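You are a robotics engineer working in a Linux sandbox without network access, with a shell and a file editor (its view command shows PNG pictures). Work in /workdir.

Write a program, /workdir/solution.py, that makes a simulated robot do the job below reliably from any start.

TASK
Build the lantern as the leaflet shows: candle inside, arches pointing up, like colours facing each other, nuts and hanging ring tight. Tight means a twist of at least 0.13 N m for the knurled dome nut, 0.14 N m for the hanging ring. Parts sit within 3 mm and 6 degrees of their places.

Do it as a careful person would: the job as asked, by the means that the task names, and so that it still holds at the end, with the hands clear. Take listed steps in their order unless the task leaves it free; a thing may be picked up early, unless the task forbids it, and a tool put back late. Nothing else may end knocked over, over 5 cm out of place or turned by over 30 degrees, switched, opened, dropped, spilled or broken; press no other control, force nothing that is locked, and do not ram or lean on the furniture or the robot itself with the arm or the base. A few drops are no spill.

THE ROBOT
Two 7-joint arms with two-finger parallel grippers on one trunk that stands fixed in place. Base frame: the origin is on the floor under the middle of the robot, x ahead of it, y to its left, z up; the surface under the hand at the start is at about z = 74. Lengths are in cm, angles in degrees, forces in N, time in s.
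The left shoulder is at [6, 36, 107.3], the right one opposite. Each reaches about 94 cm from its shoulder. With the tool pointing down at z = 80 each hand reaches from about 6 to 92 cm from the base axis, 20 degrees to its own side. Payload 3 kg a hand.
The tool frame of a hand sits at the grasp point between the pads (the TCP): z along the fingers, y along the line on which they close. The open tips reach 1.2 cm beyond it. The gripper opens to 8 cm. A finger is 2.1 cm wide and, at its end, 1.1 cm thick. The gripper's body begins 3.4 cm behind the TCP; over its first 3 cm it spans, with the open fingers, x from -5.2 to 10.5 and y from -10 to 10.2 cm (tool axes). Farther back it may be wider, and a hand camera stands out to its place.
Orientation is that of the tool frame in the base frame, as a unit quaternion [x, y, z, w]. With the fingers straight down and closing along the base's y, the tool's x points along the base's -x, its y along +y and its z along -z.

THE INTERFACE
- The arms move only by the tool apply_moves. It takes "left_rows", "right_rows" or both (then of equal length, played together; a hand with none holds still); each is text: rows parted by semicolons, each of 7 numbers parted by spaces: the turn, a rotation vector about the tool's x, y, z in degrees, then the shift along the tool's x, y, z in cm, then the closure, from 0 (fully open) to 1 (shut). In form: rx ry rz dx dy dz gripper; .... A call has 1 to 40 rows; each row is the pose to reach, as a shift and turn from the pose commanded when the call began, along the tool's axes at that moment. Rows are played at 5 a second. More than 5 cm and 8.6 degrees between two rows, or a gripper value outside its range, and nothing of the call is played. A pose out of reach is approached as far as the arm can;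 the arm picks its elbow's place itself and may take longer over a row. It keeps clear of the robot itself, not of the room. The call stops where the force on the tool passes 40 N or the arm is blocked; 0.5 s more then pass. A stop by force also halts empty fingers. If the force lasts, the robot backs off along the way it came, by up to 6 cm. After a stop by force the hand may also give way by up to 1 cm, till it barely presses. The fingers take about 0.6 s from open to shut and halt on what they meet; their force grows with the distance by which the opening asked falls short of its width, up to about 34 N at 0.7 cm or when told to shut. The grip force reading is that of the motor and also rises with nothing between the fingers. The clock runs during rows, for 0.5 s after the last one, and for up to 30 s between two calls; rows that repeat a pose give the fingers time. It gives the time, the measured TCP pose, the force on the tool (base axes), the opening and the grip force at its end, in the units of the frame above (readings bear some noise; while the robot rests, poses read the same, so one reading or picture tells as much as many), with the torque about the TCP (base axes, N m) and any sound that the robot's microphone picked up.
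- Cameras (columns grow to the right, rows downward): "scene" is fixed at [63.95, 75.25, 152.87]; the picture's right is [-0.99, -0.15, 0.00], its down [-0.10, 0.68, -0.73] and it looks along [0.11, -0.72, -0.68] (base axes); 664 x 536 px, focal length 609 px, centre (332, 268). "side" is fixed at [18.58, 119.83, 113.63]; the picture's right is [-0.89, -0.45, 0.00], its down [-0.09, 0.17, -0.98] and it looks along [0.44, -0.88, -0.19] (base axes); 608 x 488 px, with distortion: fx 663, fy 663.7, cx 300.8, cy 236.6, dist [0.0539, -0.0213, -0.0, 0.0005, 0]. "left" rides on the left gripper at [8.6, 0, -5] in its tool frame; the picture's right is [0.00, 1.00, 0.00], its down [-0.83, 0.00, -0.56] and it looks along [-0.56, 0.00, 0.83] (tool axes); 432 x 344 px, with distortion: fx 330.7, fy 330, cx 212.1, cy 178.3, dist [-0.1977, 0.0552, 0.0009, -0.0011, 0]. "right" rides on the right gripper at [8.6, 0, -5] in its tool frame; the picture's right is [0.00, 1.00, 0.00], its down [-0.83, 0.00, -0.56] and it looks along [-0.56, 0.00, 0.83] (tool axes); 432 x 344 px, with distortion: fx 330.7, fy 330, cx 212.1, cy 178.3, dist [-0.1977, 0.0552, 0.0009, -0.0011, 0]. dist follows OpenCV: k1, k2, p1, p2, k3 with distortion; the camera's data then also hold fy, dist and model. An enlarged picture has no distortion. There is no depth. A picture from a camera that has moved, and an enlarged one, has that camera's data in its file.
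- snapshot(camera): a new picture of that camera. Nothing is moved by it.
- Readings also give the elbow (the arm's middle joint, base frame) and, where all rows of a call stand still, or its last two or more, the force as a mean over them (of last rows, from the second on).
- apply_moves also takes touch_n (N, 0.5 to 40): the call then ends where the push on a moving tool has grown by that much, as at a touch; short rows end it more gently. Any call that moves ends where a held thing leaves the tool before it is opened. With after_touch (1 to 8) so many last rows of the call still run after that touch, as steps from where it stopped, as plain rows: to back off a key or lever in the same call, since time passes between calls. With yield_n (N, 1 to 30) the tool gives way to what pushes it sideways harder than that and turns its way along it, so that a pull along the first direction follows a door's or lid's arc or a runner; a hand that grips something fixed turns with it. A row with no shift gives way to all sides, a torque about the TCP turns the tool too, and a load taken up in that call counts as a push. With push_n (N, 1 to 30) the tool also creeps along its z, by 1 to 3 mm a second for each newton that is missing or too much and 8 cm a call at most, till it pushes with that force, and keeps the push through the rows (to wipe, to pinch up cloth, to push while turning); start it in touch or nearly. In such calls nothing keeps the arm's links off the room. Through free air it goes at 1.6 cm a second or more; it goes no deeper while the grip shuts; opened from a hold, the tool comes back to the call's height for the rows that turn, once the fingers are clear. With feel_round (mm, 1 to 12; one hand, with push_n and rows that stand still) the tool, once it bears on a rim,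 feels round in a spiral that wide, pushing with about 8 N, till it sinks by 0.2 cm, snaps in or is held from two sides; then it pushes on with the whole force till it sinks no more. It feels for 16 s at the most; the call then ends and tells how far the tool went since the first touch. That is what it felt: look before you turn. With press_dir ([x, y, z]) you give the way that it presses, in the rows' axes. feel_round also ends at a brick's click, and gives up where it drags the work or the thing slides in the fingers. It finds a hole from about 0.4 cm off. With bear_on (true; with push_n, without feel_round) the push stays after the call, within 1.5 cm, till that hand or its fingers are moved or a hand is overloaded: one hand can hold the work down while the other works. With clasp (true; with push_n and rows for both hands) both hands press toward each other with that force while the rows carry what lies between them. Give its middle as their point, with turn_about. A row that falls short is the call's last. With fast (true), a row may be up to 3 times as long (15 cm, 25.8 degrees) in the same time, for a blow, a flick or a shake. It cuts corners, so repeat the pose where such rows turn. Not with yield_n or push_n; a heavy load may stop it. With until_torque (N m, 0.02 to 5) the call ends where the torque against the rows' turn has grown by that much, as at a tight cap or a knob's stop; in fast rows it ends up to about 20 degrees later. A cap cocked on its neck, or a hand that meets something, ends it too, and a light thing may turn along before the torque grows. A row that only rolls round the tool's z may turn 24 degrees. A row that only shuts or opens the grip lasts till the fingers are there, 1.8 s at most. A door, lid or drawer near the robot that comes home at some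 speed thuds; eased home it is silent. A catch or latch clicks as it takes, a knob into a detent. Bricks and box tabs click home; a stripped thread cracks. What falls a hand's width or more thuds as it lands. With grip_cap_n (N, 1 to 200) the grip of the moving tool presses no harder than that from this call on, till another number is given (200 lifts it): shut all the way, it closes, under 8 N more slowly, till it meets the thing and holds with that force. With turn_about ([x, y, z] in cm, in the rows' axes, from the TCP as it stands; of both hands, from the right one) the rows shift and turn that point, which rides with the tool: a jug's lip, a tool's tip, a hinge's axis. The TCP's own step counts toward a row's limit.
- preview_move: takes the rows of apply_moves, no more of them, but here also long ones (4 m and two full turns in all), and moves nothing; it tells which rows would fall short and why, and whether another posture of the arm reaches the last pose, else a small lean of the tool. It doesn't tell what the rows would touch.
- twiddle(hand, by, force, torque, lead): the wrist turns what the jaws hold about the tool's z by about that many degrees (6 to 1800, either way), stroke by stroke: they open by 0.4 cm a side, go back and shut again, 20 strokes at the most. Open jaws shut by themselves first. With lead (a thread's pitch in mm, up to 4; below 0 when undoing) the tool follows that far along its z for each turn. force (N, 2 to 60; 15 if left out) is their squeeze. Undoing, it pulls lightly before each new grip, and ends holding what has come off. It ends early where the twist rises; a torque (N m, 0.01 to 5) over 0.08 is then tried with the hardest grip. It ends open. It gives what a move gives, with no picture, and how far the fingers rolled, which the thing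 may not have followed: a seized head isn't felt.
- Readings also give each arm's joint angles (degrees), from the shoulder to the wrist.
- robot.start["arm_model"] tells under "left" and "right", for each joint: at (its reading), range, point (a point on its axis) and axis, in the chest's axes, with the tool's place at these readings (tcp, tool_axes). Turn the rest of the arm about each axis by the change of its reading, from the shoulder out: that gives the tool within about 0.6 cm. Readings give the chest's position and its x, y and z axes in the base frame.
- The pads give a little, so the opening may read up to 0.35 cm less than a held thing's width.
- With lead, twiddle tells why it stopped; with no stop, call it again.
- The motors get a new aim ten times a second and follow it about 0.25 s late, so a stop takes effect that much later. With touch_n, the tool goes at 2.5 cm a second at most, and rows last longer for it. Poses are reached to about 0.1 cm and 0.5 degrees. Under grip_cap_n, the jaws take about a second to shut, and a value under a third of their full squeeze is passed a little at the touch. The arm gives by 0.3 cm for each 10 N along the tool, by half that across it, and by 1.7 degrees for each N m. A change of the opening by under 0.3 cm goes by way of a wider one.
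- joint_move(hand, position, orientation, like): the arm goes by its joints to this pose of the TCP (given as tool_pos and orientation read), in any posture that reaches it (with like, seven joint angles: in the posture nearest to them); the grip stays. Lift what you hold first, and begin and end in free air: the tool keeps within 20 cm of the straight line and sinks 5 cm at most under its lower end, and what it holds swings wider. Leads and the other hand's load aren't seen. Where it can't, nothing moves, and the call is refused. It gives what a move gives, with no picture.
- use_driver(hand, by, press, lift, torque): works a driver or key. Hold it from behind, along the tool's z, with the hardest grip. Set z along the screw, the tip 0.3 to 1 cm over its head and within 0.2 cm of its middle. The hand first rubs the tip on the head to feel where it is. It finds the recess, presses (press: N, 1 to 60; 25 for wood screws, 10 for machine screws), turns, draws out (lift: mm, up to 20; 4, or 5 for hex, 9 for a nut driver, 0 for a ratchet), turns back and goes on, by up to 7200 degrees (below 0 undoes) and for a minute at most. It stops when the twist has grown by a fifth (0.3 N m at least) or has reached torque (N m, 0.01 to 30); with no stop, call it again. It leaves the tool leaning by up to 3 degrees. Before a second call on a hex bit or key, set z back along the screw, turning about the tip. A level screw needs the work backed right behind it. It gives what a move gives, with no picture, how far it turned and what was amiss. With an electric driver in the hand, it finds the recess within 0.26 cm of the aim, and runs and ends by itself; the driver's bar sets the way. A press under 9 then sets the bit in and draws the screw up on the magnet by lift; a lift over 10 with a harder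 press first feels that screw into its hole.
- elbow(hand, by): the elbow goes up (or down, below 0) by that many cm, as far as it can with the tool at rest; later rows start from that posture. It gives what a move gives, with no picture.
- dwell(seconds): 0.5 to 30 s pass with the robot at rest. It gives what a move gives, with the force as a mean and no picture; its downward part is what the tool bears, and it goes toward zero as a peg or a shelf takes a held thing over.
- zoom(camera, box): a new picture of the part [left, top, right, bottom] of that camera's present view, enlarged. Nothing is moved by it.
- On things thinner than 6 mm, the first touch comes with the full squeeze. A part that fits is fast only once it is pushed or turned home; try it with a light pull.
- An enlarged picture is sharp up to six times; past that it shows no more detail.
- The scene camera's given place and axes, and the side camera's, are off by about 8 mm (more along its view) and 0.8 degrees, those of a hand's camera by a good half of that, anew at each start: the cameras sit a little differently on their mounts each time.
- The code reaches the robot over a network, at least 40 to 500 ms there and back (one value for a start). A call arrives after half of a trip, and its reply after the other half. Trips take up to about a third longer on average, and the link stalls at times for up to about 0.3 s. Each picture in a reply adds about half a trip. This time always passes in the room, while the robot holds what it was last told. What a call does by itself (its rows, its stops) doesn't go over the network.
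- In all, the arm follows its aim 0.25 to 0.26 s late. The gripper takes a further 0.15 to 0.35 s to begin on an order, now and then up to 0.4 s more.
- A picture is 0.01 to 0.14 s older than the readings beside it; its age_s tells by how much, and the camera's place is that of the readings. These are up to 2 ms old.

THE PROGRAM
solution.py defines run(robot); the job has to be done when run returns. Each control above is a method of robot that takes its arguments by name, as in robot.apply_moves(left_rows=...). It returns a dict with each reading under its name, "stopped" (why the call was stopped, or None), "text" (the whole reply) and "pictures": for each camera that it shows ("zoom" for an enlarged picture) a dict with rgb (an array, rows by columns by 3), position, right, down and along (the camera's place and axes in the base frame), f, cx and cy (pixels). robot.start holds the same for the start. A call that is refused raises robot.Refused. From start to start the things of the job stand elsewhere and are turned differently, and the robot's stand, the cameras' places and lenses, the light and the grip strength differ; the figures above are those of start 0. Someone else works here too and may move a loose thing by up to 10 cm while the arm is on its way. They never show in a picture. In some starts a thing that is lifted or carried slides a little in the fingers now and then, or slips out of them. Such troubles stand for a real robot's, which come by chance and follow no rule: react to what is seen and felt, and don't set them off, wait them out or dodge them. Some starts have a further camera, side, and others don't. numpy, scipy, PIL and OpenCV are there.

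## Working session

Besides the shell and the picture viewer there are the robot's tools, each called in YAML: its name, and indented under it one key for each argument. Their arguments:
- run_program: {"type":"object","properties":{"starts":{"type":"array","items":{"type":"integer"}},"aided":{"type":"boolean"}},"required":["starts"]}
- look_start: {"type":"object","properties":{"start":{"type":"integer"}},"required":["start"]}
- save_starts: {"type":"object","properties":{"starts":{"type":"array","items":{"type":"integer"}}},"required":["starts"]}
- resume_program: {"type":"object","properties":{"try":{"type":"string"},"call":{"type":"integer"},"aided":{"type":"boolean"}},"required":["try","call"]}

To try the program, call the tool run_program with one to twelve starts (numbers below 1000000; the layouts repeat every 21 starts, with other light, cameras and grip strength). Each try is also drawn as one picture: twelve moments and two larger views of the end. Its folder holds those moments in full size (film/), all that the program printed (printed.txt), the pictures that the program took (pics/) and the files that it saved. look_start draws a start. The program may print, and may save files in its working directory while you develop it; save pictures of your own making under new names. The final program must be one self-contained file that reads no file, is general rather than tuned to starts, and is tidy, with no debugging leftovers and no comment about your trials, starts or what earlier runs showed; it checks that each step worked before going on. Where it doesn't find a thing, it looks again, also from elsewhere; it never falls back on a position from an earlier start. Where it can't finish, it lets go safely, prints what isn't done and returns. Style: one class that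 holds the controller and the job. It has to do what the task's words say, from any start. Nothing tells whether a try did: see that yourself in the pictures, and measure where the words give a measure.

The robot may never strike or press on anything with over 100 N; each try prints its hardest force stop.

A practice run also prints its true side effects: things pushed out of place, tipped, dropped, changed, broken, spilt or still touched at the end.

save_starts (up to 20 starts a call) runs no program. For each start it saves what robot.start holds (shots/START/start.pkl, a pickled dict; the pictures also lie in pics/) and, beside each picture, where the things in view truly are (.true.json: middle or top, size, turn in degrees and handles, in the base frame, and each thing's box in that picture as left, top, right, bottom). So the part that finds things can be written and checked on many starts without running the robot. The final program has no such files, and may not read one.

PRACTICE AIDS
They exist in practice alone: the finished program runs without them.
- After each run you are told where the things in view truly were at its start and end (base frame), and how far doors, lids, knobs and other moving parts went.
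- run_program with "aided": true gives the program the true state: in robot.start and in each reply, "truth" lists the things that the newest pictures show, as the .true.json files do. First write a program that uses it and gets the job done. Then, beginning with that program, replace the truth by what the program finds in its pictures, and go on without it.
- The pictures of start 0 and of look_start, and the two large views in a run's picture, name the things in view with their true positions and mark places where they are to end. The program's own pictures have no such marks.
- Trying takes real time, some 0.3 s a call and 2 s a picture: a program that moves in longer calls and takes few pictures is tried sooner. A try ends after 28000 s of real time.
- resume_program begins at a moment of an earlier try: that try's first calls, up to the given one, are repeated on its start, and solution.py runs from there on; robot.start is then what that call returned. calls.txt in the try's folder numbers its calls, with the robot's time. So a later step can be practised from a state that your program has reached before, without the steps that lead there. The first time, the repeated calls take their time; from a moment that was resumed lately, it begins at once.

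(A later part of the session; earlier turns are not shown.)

```bash
cd /workdir; ls; wc -l src/*.py; cat mk.py; cat ed.py
```

```text
c1.py
c2.py
c3.py
core.py
d.py
d2.py
d3.py
d4.py
dev1.py
dev_tail.py
dev_tail_v1.py
dims.py
ed.py
fing.py
found.pkl
geo.py
kk.py
lib0.py
lib1.py
log.txt
m1.py
m2.py
m3.py
m4.py
m_a.txt
m_b.txt
mk.py
mock.py
mont.py
mounts.pkl
p1.py
p2.py
p3.py
pics
rect.py
runs
shots
solution.py
src
src_v1
src_v2
start0
t1.py
t2.py
t3.py
t4.py
t5.py
t6.py
t7.py
t_cal.py
t_gym.py
t_reach.py
t_tight.py
top.py
v
vt.py
x0.pkl
   98 src/a_space.py
  221 src/b_shapes.py
  180 src/c_sight.py
   90 src/d_find.py
  263 src/e_room.py
  163 src/f_motion.py
  257 src/g_look.py
  385 src/h_handle.py
  299 src/i_job.py
 1956 total
"""mk.py [final] [stop=N] [from=RUNDIR:STEP] [test=file] [key=value]"""
import sys,glob,pickle
src=''.join(open(f).read() for f in sorted(glob.glob('src/*.py')))
if sys.argv[1:]==['final']: open('solution.py','w').write(src); sys.exit()
cfg={}; extra=''
for a in sys.argv[1:]:
    k,v=a.split('=')
    if k=='from':
        d,s=v.split(':'); d=glob.glob('/workdir/runs/'+d+'*')[0]; cfg['state']='%s/state%02d.pkl'%(d,int(s)); cfg['step']=int(s); cfg['call']=pickle.load(open(cfg['state'],'rb'))[0]; print('resume',d.split('/')[-1],'call',cfg['call'])
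    elif k=='test': extra=open(v).read()
    else: cfg[k]=eval(v)
open('solution.py','w').write(src+'\nCFG=%r\n'%cfg+open('dev_tail.py').read()+extra)
def sub(f,*pairs):
    import glob
    p=glob.glob('/workdir/src/%s_*.py'%f)[0] if len(f)==1 else '/workdir/'+f; s=open(p).read()
    for a,b in zip(pairs[::2],pairs[1::2]):
        assert s.count(a)==1,(f,s.count(a),a[:70]); s=s.replace(a,b)
    open(p,'w').write(s)
def between(f,a,b,new):
    import glob
    p=glob.glob('/workdir/src/%s_*.py'%f)[0] if len(f)==1 else '/workdir/'+f; s=open(p).read()
    i=s.index(a); j=s.index(b,i) if b else len(s); open(p,'w').write(s[:i]+new+s[j:])
```

```bash
cd /workdir; cat src/a*.py src/b*.py
```

```text
"""Builds the lantern with two arms, guided by their hand cameras and by touch.

Lengths are in cm, angles in degrees. A pose is [x, y, z, yaw, lean x, lean y]: a turn about
the vertical and then a lean that swings the lower end towards (lean x, lean y). A hand's pose
is that of its grasp point, a thing's pose that of the middle of its foot.
"""
from functools import lru_cache
from itertools import chain, islice, product
from types import SimpleNamespace

import cv2
import numpy as np
from numpy.linalg import inv, norm
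from scipy.ndimage import gaussian_filter1d
from scipy.optimize import least_squares
from scipy.spatial.transform import Rotation

TABLE = 74.0
SIDE = {"left": 1, "right": -1}
OTHER = {"left": "right", "right": "left"}
DOWN = np.diag([-1.0, 1.0, -1.0])  # the tool's axes at yaw 0 without lean


# ---------------------------------------------------------------- poses

def along(yaw):
    return np.array([np.cos(np.radians(yaw)), np.sin(np.radians(yaw))])


def heading(vector):
    return float(np.degrees(np.arctan2(vector[1], vector[0])))


def wrap(angle, period=360):
    return (angle + period / 2) % period - period / 2


def make_pose(xy, z, yaw=0.0, lean=(0.0, 0.0)):
    return np.array([xy[0], xy[1], z, yaw, lean[0], lean[1]], float)


def at_height(pose, z):
    return make_pose(pose, z, pose[3], pose[4:])


def attitude(pose):
    c, s = along(pose[3])
    tilt = cv2.Rodrigues(np.radians([pose[5], -pose[4], 0.0]))[0]
    return tilt @ [[c, -s, 0], [s, c, 0], [0, 0, 1]]


def frame(pose):
    matrix = np.eye(4)
    matrix[:3, :3], matrix[:3, 3] = attitude(pose), pose[:3]
    return matrix


def pose_of(matrix, yaw_near):
    down = -matrix[:3, 2]
    lean = np.degrees(np.arccos(np.clip(-down[2], -1, 1))) * along(heading(down))
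    yaw = heading(attitude(make_pose((0, 0), 0, 0, lean)).T @ matrix[:3, 0])
    return make_pose(matrix[:2, 3], matrix[2, 3], yaw_near + wrap(yaw - yaw_near), lean)


def compose(outer, inner):
    """The pose that `inner`, given relative to `outer`, has in the room."""
    return pose_of(frame(outer) @ frame(inner), outer[3] + inner[3])


def relative(outer, pose):
    return pose_of(inv(frame(outer)) @ frame(pose), pose[3] - outer[3])


def invert(pose):
    return relative(pose, np.zeros(6))


def to_room(points, pose):
    return pose[:3] + points @ attitude(pose).T


def to_own(points, pose):
    return (points - pose[:3]) @ attitude(pose)


def backed(pose, distance):
    """The pose moved up along its own axis."""
    return np.r_[to_room(np.array([0, 0, distance]), pose), pose[3:]]


def fallen(pose):
    return norm(pose[4:]) > 2


def lying(pose):
    return norm(pose[4:]) > 25


# ---------------------------------------------------------------- the things
# A thing has a kind, a pose and parts: things that sit on it, with poses relative to it.
# Its solids are rows of [x, y, half length, half width, rounding, bottom, top].
# Its outline is an array of [point, tangent] pairs on the edges that show from a given eye.

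PLATE, PILLAR, ROD_TIP, STUD_TIP = 1.6, 10.5, 13.3, 17.1  # heights in the lantern
RODS = [np.array(xy) for xy in ((4.2, 4.2), (-4.2, 4.2), (-4.2, -4.2), (4.2, -4.2))]
PEGS = (-7.8, -2.6, 2.6, 7.8)
SLOTS = (-7.2, -2.4, 2.4, 7.2)


def kind_of(solids, period=0, core=None, width=None, grip=None, squeeze=200, rests=(0,)):
    """period: the turn after which it looks the same, 0 if round. core: radius and height of a
    disc that it covers. width, grip, squeeze: across the fingers, their height on it, their force.
    rests: the leans at which it can rest on the table."""
    return SimpleNamespace(solids=np.array(solids, float), period=period, core=core,
                           width=width, grip=grip, squeeze=squeeze, rests=rests)


KINDS = {
    "base": kind_of([[0, 0, 5.76, 5.76, 0, 0, PLATE]]
                    + [[*rod, 0, 0, 0.22, 0, ROD_TIP] for rod in RODS], 90, (4.0, PLATE)),
    "roof": kind_of([[0, 0, 5.57, 5.57, 0, 0, 0.3], [0, 0, 0, 0, 2.9, 0, 2.6],
                     [0, 0, 0, 0, 1.2, 0, 5.0]], 90, (4.0, 0.3), 2.4, 3.9),
    "pillar board": kind_of([[0, 0, 11.0, 3.05, 0, 0, 1.4]]
                            + [[x, 0, 0, 0, 0.25, 0, 11.0] for x in PEGS], 180, (2.0, 1.4)),
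    "panel rack": kind_of([[0, 0, 4.35, 9.55, 0, 0, 0.8], [0, 0, 4.35, 8.3, 0, 0, 3.0]],
                          180, (3.0, 0.8)),
    "cup": kind_of([[0, 0, 0, 0, 2.1, 0, 2.05]], 0, (1.2, 2.0), 4.2, 2.65, 14, (0, 83, 180)),
    "candle": kind_of([[0, 0, 0, 0, 1.35, 0, 5.0]], 0, (0.8, 5.0), 2.7, 5.0, 16, (0, 90)),
    "ring": kind_of([[0, 0, 0.7, 0, 1.08, 0, 4.6]], 180, (0.2, 1.2), 0.56, 3.5, 200, (0, 104)),
    "nut": kind_of([[0, 0, 0, 0, 0.9, 0, 2.0]], 0, (0.3, 1.2), 1.8, 1.45, 200, (0, 88)),
    "pillar": kind_of([[0, 0, 0.9, 0.9, 0, 0, PILLAR]], 90, None, 1.8, 9.0, 200, (0, 90)),
    "panel": kind_of([[0, 0, 3.65, 0.15, 0, 0, 10.4]], 180, None, 0.3, 9.0, 200, (90,)),
    "rod": kind_of([[0, 0, 0, 0, 0.22, 0, ROD_TIP]], 0, None, 0.43, 11.3),
}


def thing_of(kind, pose=np.zeros(6), parts=(), red=None):
    """home, seat: where it was taken from, and where in the lantern it is meant to go.
    jaw: the opening that frees it. fast: False while it is loose on its thread."""
    return SimpleNamespace(identity=object(), kind=kind, pose=pose, parts=list(parts), red=red,
                           home=None, seat=None, jaw=None, fast=True)


def solids(thing):
    rows = [KINDS[thing.kind].solids]
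    for part in thing.parts:
        own = solids(part) + [*part.pose[:2], 0, 0, 0, part.pose[2], part.pose[2]]
        rows.append(own[:, [0, 1, 3, 2, 4, 5, 6]] if abs(wrap(part.pose[3], 180)) > 45 else own)
    return np.vstack(rows)


def extent(thing):
    first = KINDS[thing.kind].solids[0]
    return norm(first[2:4]) + first[4]


def height_of(thing):
    return solids(thing)[:, 6].max()


def middle_of(thing, pose):
    return backed(pose, height_of(thing) / 2)[:3]


def line(start, end, count):
    way = np.subtract(end, start)
    edges = np.empty((count, 2, 3))
    edges[:, 0] = start + way * (np.arange(count)[:, None] + 0.5) / count
    edges[:, 1] = way / norm(way)
    return edges


def arc(centre, radius, count, middle=0.0, half=180.0):
    c, s = along(middle + half * ((2 * np.arange(count) + 1) / count - 1))
    return np.stack([centre + radius * np.c_[c, s, 0 * c], np.c_[-s, c, 0 * c]], 1)


def flanks(xy, radius, low, high, eye, count):
    """The two sides of an upright cylinder, unless it is seen from nearly straight above."""
    offset = eye[:2] - xy
    if norm(offset) < radius + 0.1 * (eye[2] - high):
        return np.zeros((0, 2, 3))
    half = np.degrees(np.arccos(min(1.0, radius / norm(offset))))
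    feet = [xy + radius * along(heading(offset) + side * half) for side in (1, -1)]
    return np.vstack([line([*foot, low], [*foot, high], count) for foot in feet])


def rim(radius, z, eye, count, facing):
    """The end of a cylinder: all of it if it faces the eye, else its near side."""
    return arc([0, 0, z], radius, *((count,) if facing else (count // 2, heading(eye), 60)))


def dome(centre, radius, eye, count):
    """The outline of the upper part of a ball."""
    way = (eye - centre) / norm(eye - centre)
    side = np.append(along(heading(way) - 90), 0)
    c, s = along(np.linspace(20, 160, count))[:, :, None]
    up = np.cross(side, way)
    return np.stack([centre + radius * (c * side + s * up), c * up - s * side], 1)


def oblong(half_x, half_y, z, count, corner):
    x, y = half_x - corner, half_y - corner
    return np.vstack([line([s * half_x, -y, z], [s * half_x, y, z], count) for s in (1, -1)]
                     + [line([-x, s * half_y, z], [x, s * half_y, z], count) for s in (1, -1)])


def placed(edges, pose):
    edges = edges @ attitude(pose).T
    edges[:, 0] += pose[:3]
    return edges


def fourfold(edges):
    return np.vstack([placed(edges, make_pose((0, 0), 0, 90 * k)) for k in range(4)])


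PILLAR_TOP = fourfold(np.vstack(
    [line([0.9, 0.3 * s, PILLAR], [0.9, 0.8 * s, PILLAR], 4) for s in (1, -1)]
    + [line([0.55, 0.215 * s, PILLAR], [0.85, 0.215 * s, PILLAR], 2) for s in (1, -1)]
    + [line([0.495, -0.15, PILLAR], [0.495, 0.15, PILLAR], 2)]))
PILLAR_SIDES = fourfold(np.vstack(
    [line([0.9, y, 0.3], [0.9, y, PILLAR - 0.3], 12) for y in (0.9, 0.215, -0.215)]
    + [line([0.9, 0.3 * s, 0], [0.9, 0.8 * s, 0], 7) for s in (1, -1)]))
PANEL_TOP = np.vstack([line([-3.5, 0.15 * s, 10.4], [3.5, 0.15 * s, 10.4], 14) for s in (1, -1)]
                      + [line([3.65 * s, -0.08, 10.4], [3.65 * s, 0.08, 10.4], 4) for s in (1, -1)])
PANEL_ENDS = np.vstack([line([x, y, 0.5], [x, y, 10.1], 20)
                        for x, y in product((3.65, -3.65), (0.15, -0.15))]
                       + [line([x, -0.08, 0.05], [x, 0.08, 0.05], 6) for x in (3.6, -3.6)])


ARCH = [(0, 9.05), (1.7, 7.0), (2.0, 6.0), (2.0, 1.5), (0, 1.5)]
PANEL_FACE = np.vstack([line([s * x0, 0.16, z0], [s * x1, 0.16, z1], count) for s in (1, -1)
                        for (x0, z0), (x1, z1), count in zip(ARCH, ARCH[1:], (10, 2, 6, 6))]
                       + [line([-3.5, 0.15, 0], [3.5, 0.15, 0], 14)])


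def own_edges(kind, eye, whole):
    """The edges of a kind; without `whole` just those that show where it stands among others."""
    middle, below = np.zeros(2), eye[2] < 0
    if kind == "base":
        return ([oblong(5.76, 5.76, PLATE, 24, 1.0), arc([0, 0, 2.0], 2.25, 16)]
                + [flanks(rod, 0.216, 4.0, 12.0, eye, 9) for rod in RODS]
                + [flanks(rod, 0.216, 12.5, 13.1, eye, 3) for rod in RODS])
    if kind == "roof":
        return [oblong(5.57, 5.57, 0.3, 24, 0.8), fourfold(arc([*RODS[0], 0.3], 0.305, 10 * whole))]
    if kind == "pillar board":
        return [oblong(11.0, 3.05, 1.4, 45, 0.2)]
    if kind == "panel rack":
        return [oblong(4.35, 9.55, 0.8, 24, 0.2)]
    if kind == "cup":
        return [rim(2.085, 2.06, eye, 48, eye[2] > 2), rim(1.82, 0.05, eye, 40 * whole, below)]
    if kind == "candle":
        return [rim(1.34, 4.98, eye, 32, eye[2] > 5), rim(1.34, 0.03, eye, 32 * whole, below),
                flanks(middle, 1.34, 0.4 if whole else 2.4, 4.7, eye, 12 if whole else 8),
                flanks(middle, 0.07, 5.1, 5.6, eye, 5 * whole)]
    if kind == "pillar":
        return [PILLAR_TOP, PILLAR_SIDES][:1 + whole]
    if kind == "panel":
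        face_on = whole and abs(eye[1]) > 0.3 * norm(eye - [0, 0, 5])
        return [PANEL_TOP, PANEL_ENDS, PANEL_FACE * [1, np.sign(eye[1]), 1]][:1 + whole + face_on]
    if kind == "nut":
        return [dome(np.array([0, 0, 1.02]), 0.87, eye, 16), rim(0.87, 1.08, eye, 24, False),
                flanks(middle, 0.87, 0.15, 1.0, eye, 6), rim(0.8, 0.03, eye, 24 * whole, below)]
    c, s = along(np.linspace(-40, 220, 22))  # the ring: both outlines of its hoop, and its foot
    points, tangents = np.c_[1.49 * c, 0 * c, 2.81 + 1.49 * s], np.c_[-s, 0 * c, c]
    normals = np.cross(tangents, points - eye)
    normals *= 0.28 / norm(normals, axis=1, keepdims=True)
    return [np.stack([points + side * normals, tangents], 1) for side in (1, -1)] + [
        rim(1.08, 0.05, eye, 28, below)]


@lru_cache
def hull(kind):
    """Points all over the surface of a kind."""
    eyes = [np.append(99 * along(yaw), 2) for yaw in range(0, 360, 45)]
    points = np.vstack([edges for eye in eyes for edges in own_edges(kind, eye, True)])[:, 0]
    return points[np.unique(np.rint(points / 0.4), axis=0, return_index=True)[1]]


def resting(thing, lean, turn, roll=0):
    """The pose of a thing that touches the ground at a lean, from the spot under its middle."""
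    pose = make_pose((0, 0), 0, turn + 90 + roll, lean * along(turn))
    if lean:
        pose[:3] = -np.append(middle_of(thing, pose)[:2], to_room(hull(thing.kind), pose)[:, 2].min())
    return pose


def postures(thing, propped=False):
    """The ways in which a thing may rest on the table, or lean on other things."""
    shape, poses = KINDS[thing.kind], []
    for lean in range(0, 91 if thing.kind == "pillar" else 181, 15) if propped else shape.rests:
        if lean % 180:
            turns = np.linspace(0, 360, int(4 + (22 if propped else 44) * along(lean)[1]), endpoint=False)
            rolls = range(0, (propped and shape.period) or 1, 15 if thing.kind == "panel" else 45)
        else:
            turns, rolls = np.arange(0, shape.period or 1, min(15, 40 / extent(thing))), [0]
        poses += [resting(thing, lean, turn, roll) for turn, roll in product(turns, rolls)]
    return np.array(poses)


def unhidden(points, eye, rows):
    """Which points none of the box-shaped solids hides from the eye."""
    rows = rows[rows[:, 4] == 0]
    low = np.c_[rows[:, :2] - rows[:, 2:4], rows[:, 5]] + 0.06
    high = np.c_[rows[:, :2] + rows[:, 2:4], rows[:, 6]] - 0.06
    shares = (np.stack([low, high])[:, None] - points[:, None]) / (eye - points + 1e-9)[:, None]
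    enter, leave = shares.min(0).max(2), shares.max(0).min(2)
    return ~((enter < leave) & (leave > 0)).any(1)


def outline(thing, eye, whole=False):
    edges = own_edges(thing.kind, eye, whole)
    edges += [placed(np.vstack(own_edges(part.kind, eye, False)), part.pose)
              for part in thing.parts if part.kind in ("pillar", "panel", "roof")]
    edges = np.vstack(edges)
    return edges[unhidden(edges[:, 0], eye, solids(thing))]
```

```bash
cd /workdir; cat src/c*.py src/d*.py
```

```text
# ---------------------------------------------------------------- finding things in pictures
# A view holds a picture and its camera. A mount is the error of a hand camera's given place:
# a shift and a turn in its own axes, and a change of height.

def camera_of(view, mount=None):
    mount = view.mount if mount is None else mount
    eye = view.eye + view.axes @ mount[:3] + view.up * mount[6]
    return eye, view.axes @ cv2.Rodrigues(np.radians(mount[3:6]))[0]


def project(view, points, mount=None):
    eye, axes = camera_of(view, mount)
    local = (points - eye) @ axes
    return local[..., :2] / np.maximum(local[..., 2:], 1.0) * view.f + view.centre


def in_picture(view, pixels):
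    return ((pixels > 3) & (pixels < np.array(view.rgb.shape[1::-1]) - 4)).all(-1)


def sample(image, pixels):
    pixels = pixels.astype(np.float32)
    return cv2.remap(image, pixels[..., 0], pixels[..., 1], cv2.INTER_LINEAR,
                     borderMode=cv2.BORDER_REPLICATE)


def pixels_per_cm(view, point):
    return view.f / norm(point[:3] - view.eye)


def seen_outline(view, thing, pose):
    """The edges of a thing at a pose that neither it nor the view's other things hide."""
    eye = camera_of(view)[0]
    edges = outline(thing, to_own(eye, pose), view.whole)
    for other in view.others:
        points = to_own(to_room(edges[:, 0], pose), other.pose)
        edges = edges[unhidden(points, to_own(eye, other.pose), solids(other))]
    return edges


def grid(xs, ys, z):
    return np.stack(np.meshgrid(xs, ys, [z], indexing="ij"), -1).reshape(-1, 3)


def edge_field(view, blur):
    """Per pixel the gradient's direction, doubled and at most 1 long, and a 1 for being there."""
    if blur not in view.fields:
        smooth = cv2.GaussianBlur(view.rgb, (0, 0), blur)
        gradient = cv2.Sobel(smooth, -1, 1, 0) + 1j * cv2.Sobel(smooth, -1, 0, 1)
        field = (gradient ** 2).sum(2) / ((abs(gradient) ** 2).sum(2) + (110 / (blur + 1)) ** 2)
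        view.fields[blur] = np.dstack([field.real, field.imag, np.ones(field.shape)]).astype("f4")
    return view.fields[blur]


def scan(views, thing, places, poses, step, stride=1):
    """How well the pictures' edges suit a thing in each of the poses from each of the places."""
    middle = places.mean(0)
    total, count = np.zeros((2, len(poses), len(places)), "f4")
    for view in views:
        field = edge_field(view, max(0.5, round(1.2 * step * pixels_per_cm(view, middle)) / 2))
        eye, axes = camera_of(view)
        shifts = ((places - middle) @ axes).astype("f4").T[:, :, None]
        for k, pose in enumerate(poses + np.r_[middle, 0, 0, 0]):
            edges = outline(thing, to_own(eye, pose), view.whole)[::stride]
            points, tangents = placed(edges, pose).transpose(1, 0, 2)
            way = np.diff(project(view, np.stack([points, points + 0.01 * tangents])), axis=0)[0] @ [1, 1j]
            across = -way / (way.conj() + 1e-12)
            x, y, z = shifts + ((points - eye) @ axes).astype("f4").T[:, None]
            scale, (cx, cy) = float(view.f) / np.maximum(z, 1), view.centre.astype("f4")
            values = cv2.remap(field, x * scale + cx, y * scale + cy, cv2.INTER_LINEAR)
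            total[k] += values[..., 0] @ across.real + values[..., 1] @ across.imag
            count[k] += values[..., 2].sum(1)
    return total / np.maximum(count, 0.7 * len(points) * max(1, len(views) - 1))


def upright(yaws):
    return np.array([make_pose((0, 0), 0, yaw) for yaw in yaws])


def trace(view, edges, reach, mount=None):
    """Looks across each edge for the picture's own: where it is, its normal, whether found."""
    pixels = project(view, edges[:, 0], mount)
    way = project(view, edges[:, 0] + 0.01 * edges[:, 1], mount) - pixels
    way /= norm(way, axis=1, keepdims=True) + 1e-12
    normal = way[:, ::-1] * [-1, 1]
    steps = np.arange(-reach - 2, reach + 2.01, 0.5)
    across = pixels[:, None] + steps[:, None] * normal[:, None]
    profile = np.mean([sample(view.rgb, across + k * way[:, None]) for k in range(-2, 3)], 0)
    slope = norm(gaussian_filter1d(profile, 1.4, axis=1, order=1), axis=2)
    peaks = (slope >= np.roll(slope, 1, 1)) & (slope >= np.roll(slope, -1, 1)) & (abs(steps) <= reach)
    weight = slope * peaks * np.exp(-0.5 * (steps / reach) ** 2)
    best = np.clip(weight.argmax(1), 1, len(steps) - 2)
    before, top, after = (slope[np.arange(len(best)), best + k] for k in (-1, 0, 1))
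    shift = steps[best] + 0.25 * (before - after) / np.minimum(before - 2 * top + after, -1e-6)
    found = (weight.max(1) > 1.2) & in_picture(view, pixels)
    return pixels + shift[:, None] * normal, normal, found


def fit(views, thing, guess, spread, reach=0.25, landmarks=()):
    """Moves the outline onto the pictures' edges. `spread` is how far each value of the pose may
    be off. With landmarks, pairs of a view and known edges, the camera's mount is fitted too.
    Gives the pose, the share of the outline that was found, and the mount."""
    spread = np.r_[spread, np.array([0.3, 0.3, 1.0, 0.4, 0.4, 0.4, 0.15]) * bool(landmarks)]
    free = spread > 0
    prior = np.r_[guess, views[0].mount]
    state = prior.copy()
    pose, mount = state[:6], state[6:] if landmarks else None

    def misfit(values):
        state[free] = prior[free] + values * spread[free]
        return np.concatenate([
            ((project(view, to_room(edges[:, 0], place), mount) - pixels) * normal).sum(1)[found]
            for (view, edges, place), (pixels, normal, found) in zip(outlines, traces)])

    def softened(values):
        errors = misfit(values) / softness
        return np.r_[softness * np.sign(errors) * np.sqrt(np.log1p(errors ** 2)), 2 * values]

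    values = np.zeros(free.sum())
    for share in (1.0, 0.7, 0.45, 0.3, 0.2, 0.1):
        outlines = [(view, seen_outline(view, thing, pose), pose) for view in views]
        outlines = [entry for entry in outlines if len(entry[1])]
        if not outlines:
            return pose, 0.0, mount
        outlines += [(view, edges, np.zeros(6)) for view, edges in landmarks]
        scale = max(pixels_per_cm(view, middle_of(thing, pose)) for view in views)
        pixels = max(2.0, round(share * reach * scale), round(8 * share) * bool(landmarks))
        traces = [trace(view, placed(edges, place), pixels, mount) for view, edges, place in outlines]
        softness = max(pixels / 6, 0.35)
        values = least_squares(softened, values, ftol=1e-4, max_nfev=20).x
        errors = misfit(values)
    shown = sum(in_picture(view, project(view, to_room(edges[:, 0], place))).sum()
                for view, edges, place in outlines)
    least = 0.4 * sum(len(outline(thing, to_own(view.eye, pose), view.whole)) for view in views)
    return pose, (abs(errors) < max(1.0, 0.03 * scale)).sum() / max(shown, least), mount


def search(views, thing, pose, radius, turn):
    """Looks for a thing round a pose. Gives the pose found and the share of its outline seen."""
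    for step in (0.3, 0.08):
        steps = np.arange(-radius, radius + step, step)
        places = pose[:3] + grid(steps, steps, 0)
        pitch = min(turn, 45 * step / extent(thing))
        yaws = pose[3] + (np.arange(-turn, turn + pitch, pitch) if turn else np.zeros(1))
        scores = scan(views, thing, places, upright(yaws), step)
        yaw, place = np.unravel_index(scores.argmax(), scores.shape)
        pose = make_pose(places[place], pose[2], yaws[yaw])
        radius, turn = 0.4, min(turn, 1.5 * pitch)
    return fit(views, thing, pose, [1, 1, 0.3 * (len(views) == 2), 10 * bool(turn), 0, 0], 0.2)[:2]


def refine(views, thing, guess, reach):
    """As `fit`, for a thing that may have fallen over."""
    turn = 10 * bool(KINDS[thing.kind].period)
    if fallen(guess):
        guess, seen, _ = fit(views, thing, guess, [1, 1, 0.5, turn, 10, 10], reach)
        if fallen(guess):
            return guess, seen
    return fit(views, thing, make_pose(guess, guess[2], guess[3]), [1, 1, 0.2, turn, 0, 0], reach)[:2]


def likely_poses(views, thing, places, poses, step, count):
    """Poses, unlike each other, in which a thing at one of the places would suit the pictures."""
    patches = np.unique((places - places.min(0)) // 22, axis=0, return_inverse=True)[1].ravel()
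    options, ends, chosen = [], [], []
    for patch in set(patches):
        part = places[patches == patch]
        scores = scan(views, thing, part, poses, step, 1 + 3 * (len(poses) > 200))
        options += zip(scores.max(1), poses + np.c_[part[scores.argmax(1)], 0 * poses[:, 3:]])
    marks = np.array([[0, 0, 0], [0, 0, height_of(thing)], [extent(thing), 0, 0]])
    for _, pose in sorted(options, key=lambda option: -option[0]):
        own = to_room(marks[:2 + bool(KINDS[thing.kind].period)], pose)
        if all(norm(own - other) > 5 * step for other in ends):
            ends.append(own)
            chosen.append(pose)
        if len(chosen) == count:
            break
    return chosen


def against_table(view):
    """How much warmer and how much brighter than the table each pixel is."""
    pixels = project(view, grid(np.arange(58, 90), np.arange(-45, 45), TABLE))
    table = np.median(sample(view.rgb, pixels[None, in_picture(view, pixels)])[0], 0)
    ratio = np.log((cv2.GaussianBlur(view.rgb, (0, 0), 0.7) + 8) / (table + 8))
    return ratio[..., 0] - ratio[..., 2], ratio.mean(2)


def leaflet_blocks(views):
    """The leaflet's sloping stand as a flight of blocks, from the large pale patch at the back."""
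    places = grid(np.arange(80, 106, 0.5), np.arange(-60, 70, 3.0), TABLE)
    covered = np.zeros(len(places), bool)
    for view in views:
        pale = (against_table(view)[1] > 0.45) & (view.rgb.min(2) > 0.65 * view.rgb.max(2))
        mask = np.zeros(pale.shape, np.uint8)
        for patch in cv2.findContours(pale.astype(np.uint8), cv2.RETR_EXTERNAL,
                                      cv2.CHAIN_APPROX_SIMPLE)[0]:
            if patch[:, 0, 1].min() == 0 and cv2.contourArea(patch) > 100:
                cv2.fillConvexPoly(mask, cv2.convexHull(patch), 1)
        pixels = project(view, places)
        covered |= (sample(mask, pixels[None])[0] > 0) & in_picture(view, pixels)
    rows = [[places[covered & (places[:, 1] == y), 0].min() + back + 10, y, 0, 10.3, 1.7, 0,
             TABLE + 1.5 * back + 4] for y in set(places[covered, 1]) for back in range(0, 18, 3)]
    return np.array(rows).reshape(-1, 7)


def unexplained(view, blocks):
    """The pixels that show neither the bare table nor one of the blocks."""
    warmth, brightness = against_table(view)
    mask = ((warmth > 0.3) | (brightness > 0.55)).astype(np.uint8)
    mask = cv2.morphologyEx(mask, cv2.MORPH_CLOSE, np.ones((3, 3), np.uint8))
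    for x, y, yaw, half_x, half_y, rounding, top in blocks:
        ways = along(np.arange(22.5, 360, 45)).T
        border = np.sign(ways) * [half_x, half_y] + ways * (rounding + 0.4)
        corners = np.vstack([np.c_[border, np.full(8, z)] for z in (TABLE, top)])
        pixels = project(view, to_room(corners, make_pose((x, y), 0, yaw)))
        cv2.fillConvexPoly(mask, cv2.convexHull(np.rint(pixels).astype(np.int32)), 0)
    return mask


def occupied(views, places, heights):
    """Over which places something other than the table shows in all views, at one of the heights."""
    points = places + np.array([[[0, 0, height]] for height in heights])
    covered, shown = np.ones(points.shape[:2], bool), 0
    for view in views:
        warmth, brightness = against_table(view)
        mask = cv2.dilate(((warmth > 0.2) | (brightness > 0.5)).astype(np.uint8), np.ones((7, 7)))
        pixels = project(view, points)
        inside = in_picture(view, pixels)
        covered[inside] &= mask[tuple(pixels[inside, ::-1].astype(int).T)] > 0
        shown = shown + inside
    return (covered & (shown > 1)).any(0)


def find(views, thing, count, taken):
    """The likeliest poses of such a thing on the table, outside the blocks in `taken`."""
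    shape = KINDS[thing.kind]
    radius, height = shape.core
    step = 0.4 if radius >= 2 else 0.2
    places = grid(np.arange(55, 98, step), np.arange(-55, 60, step), TABLE)
    covered, alone = np.zeros((2, len(places)))
    for view in views:
        mask, scale = unexplained(view, taken), pixels_per_cm(view, np.append(view.eye[:2], TABLE))
        span = np.arange(-int(scale * extent(thing)) - 12, int(scale * extent(thing)) + 13) / scale
        round_it = (abs(np.hypot(span, span[:, None]) - extent(thing) - 0.9) < 0.5).astype("f4")
        crowded = cv2.filter2D(mask.astype("f4"), -1, round_it / round_it.sum())
        pixels = project(view, places + [0, 0, height])
        inside = in_picture(view, pixels)
        at = tuple(pixels[inside, ::-1].astype(int).T)
        hit = cv2.distanceTransform(mask, cv2.DIST_L2, 5)[at] > radius * scale
        covered[inside] += hit
        alone[inside] += hit * (1 - crowded[at])
    alone = (alone / np.maximum(covered, 1))[covered > 0]
    places = places[covered > 0]
    yaws = np.arange(0, shape.period or 1, min(15, 30 / extent(thing)))
    patches = np.unique(places[:, :2] // 20, axis=0, return_inverse=True)[1].ravel()
    scores, best_yaws = np.zeros((2, len(places)))
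    for patch in set(patches):
        part = patches == patch
        table = scan(views, thing, places[part], upright(yaws), step)
        scores[part], best_yaws[part] = table.max(0), yaws[table.argmax(0)]
    scores *= alone ** (3 if thing.kind == "nut" else 0.7)  # the ring's foot looks like a nut
    results = []
    while len(results) < count and scores.max(initial=0) > 0.2:
        best = scores.argmax()
        results.append(make_pose(places[best], TABLE, best_yaws[best]))
        scores[norm(places - places[best], axis=1) < extent(thing) + 1.2] = 0
    return results
```

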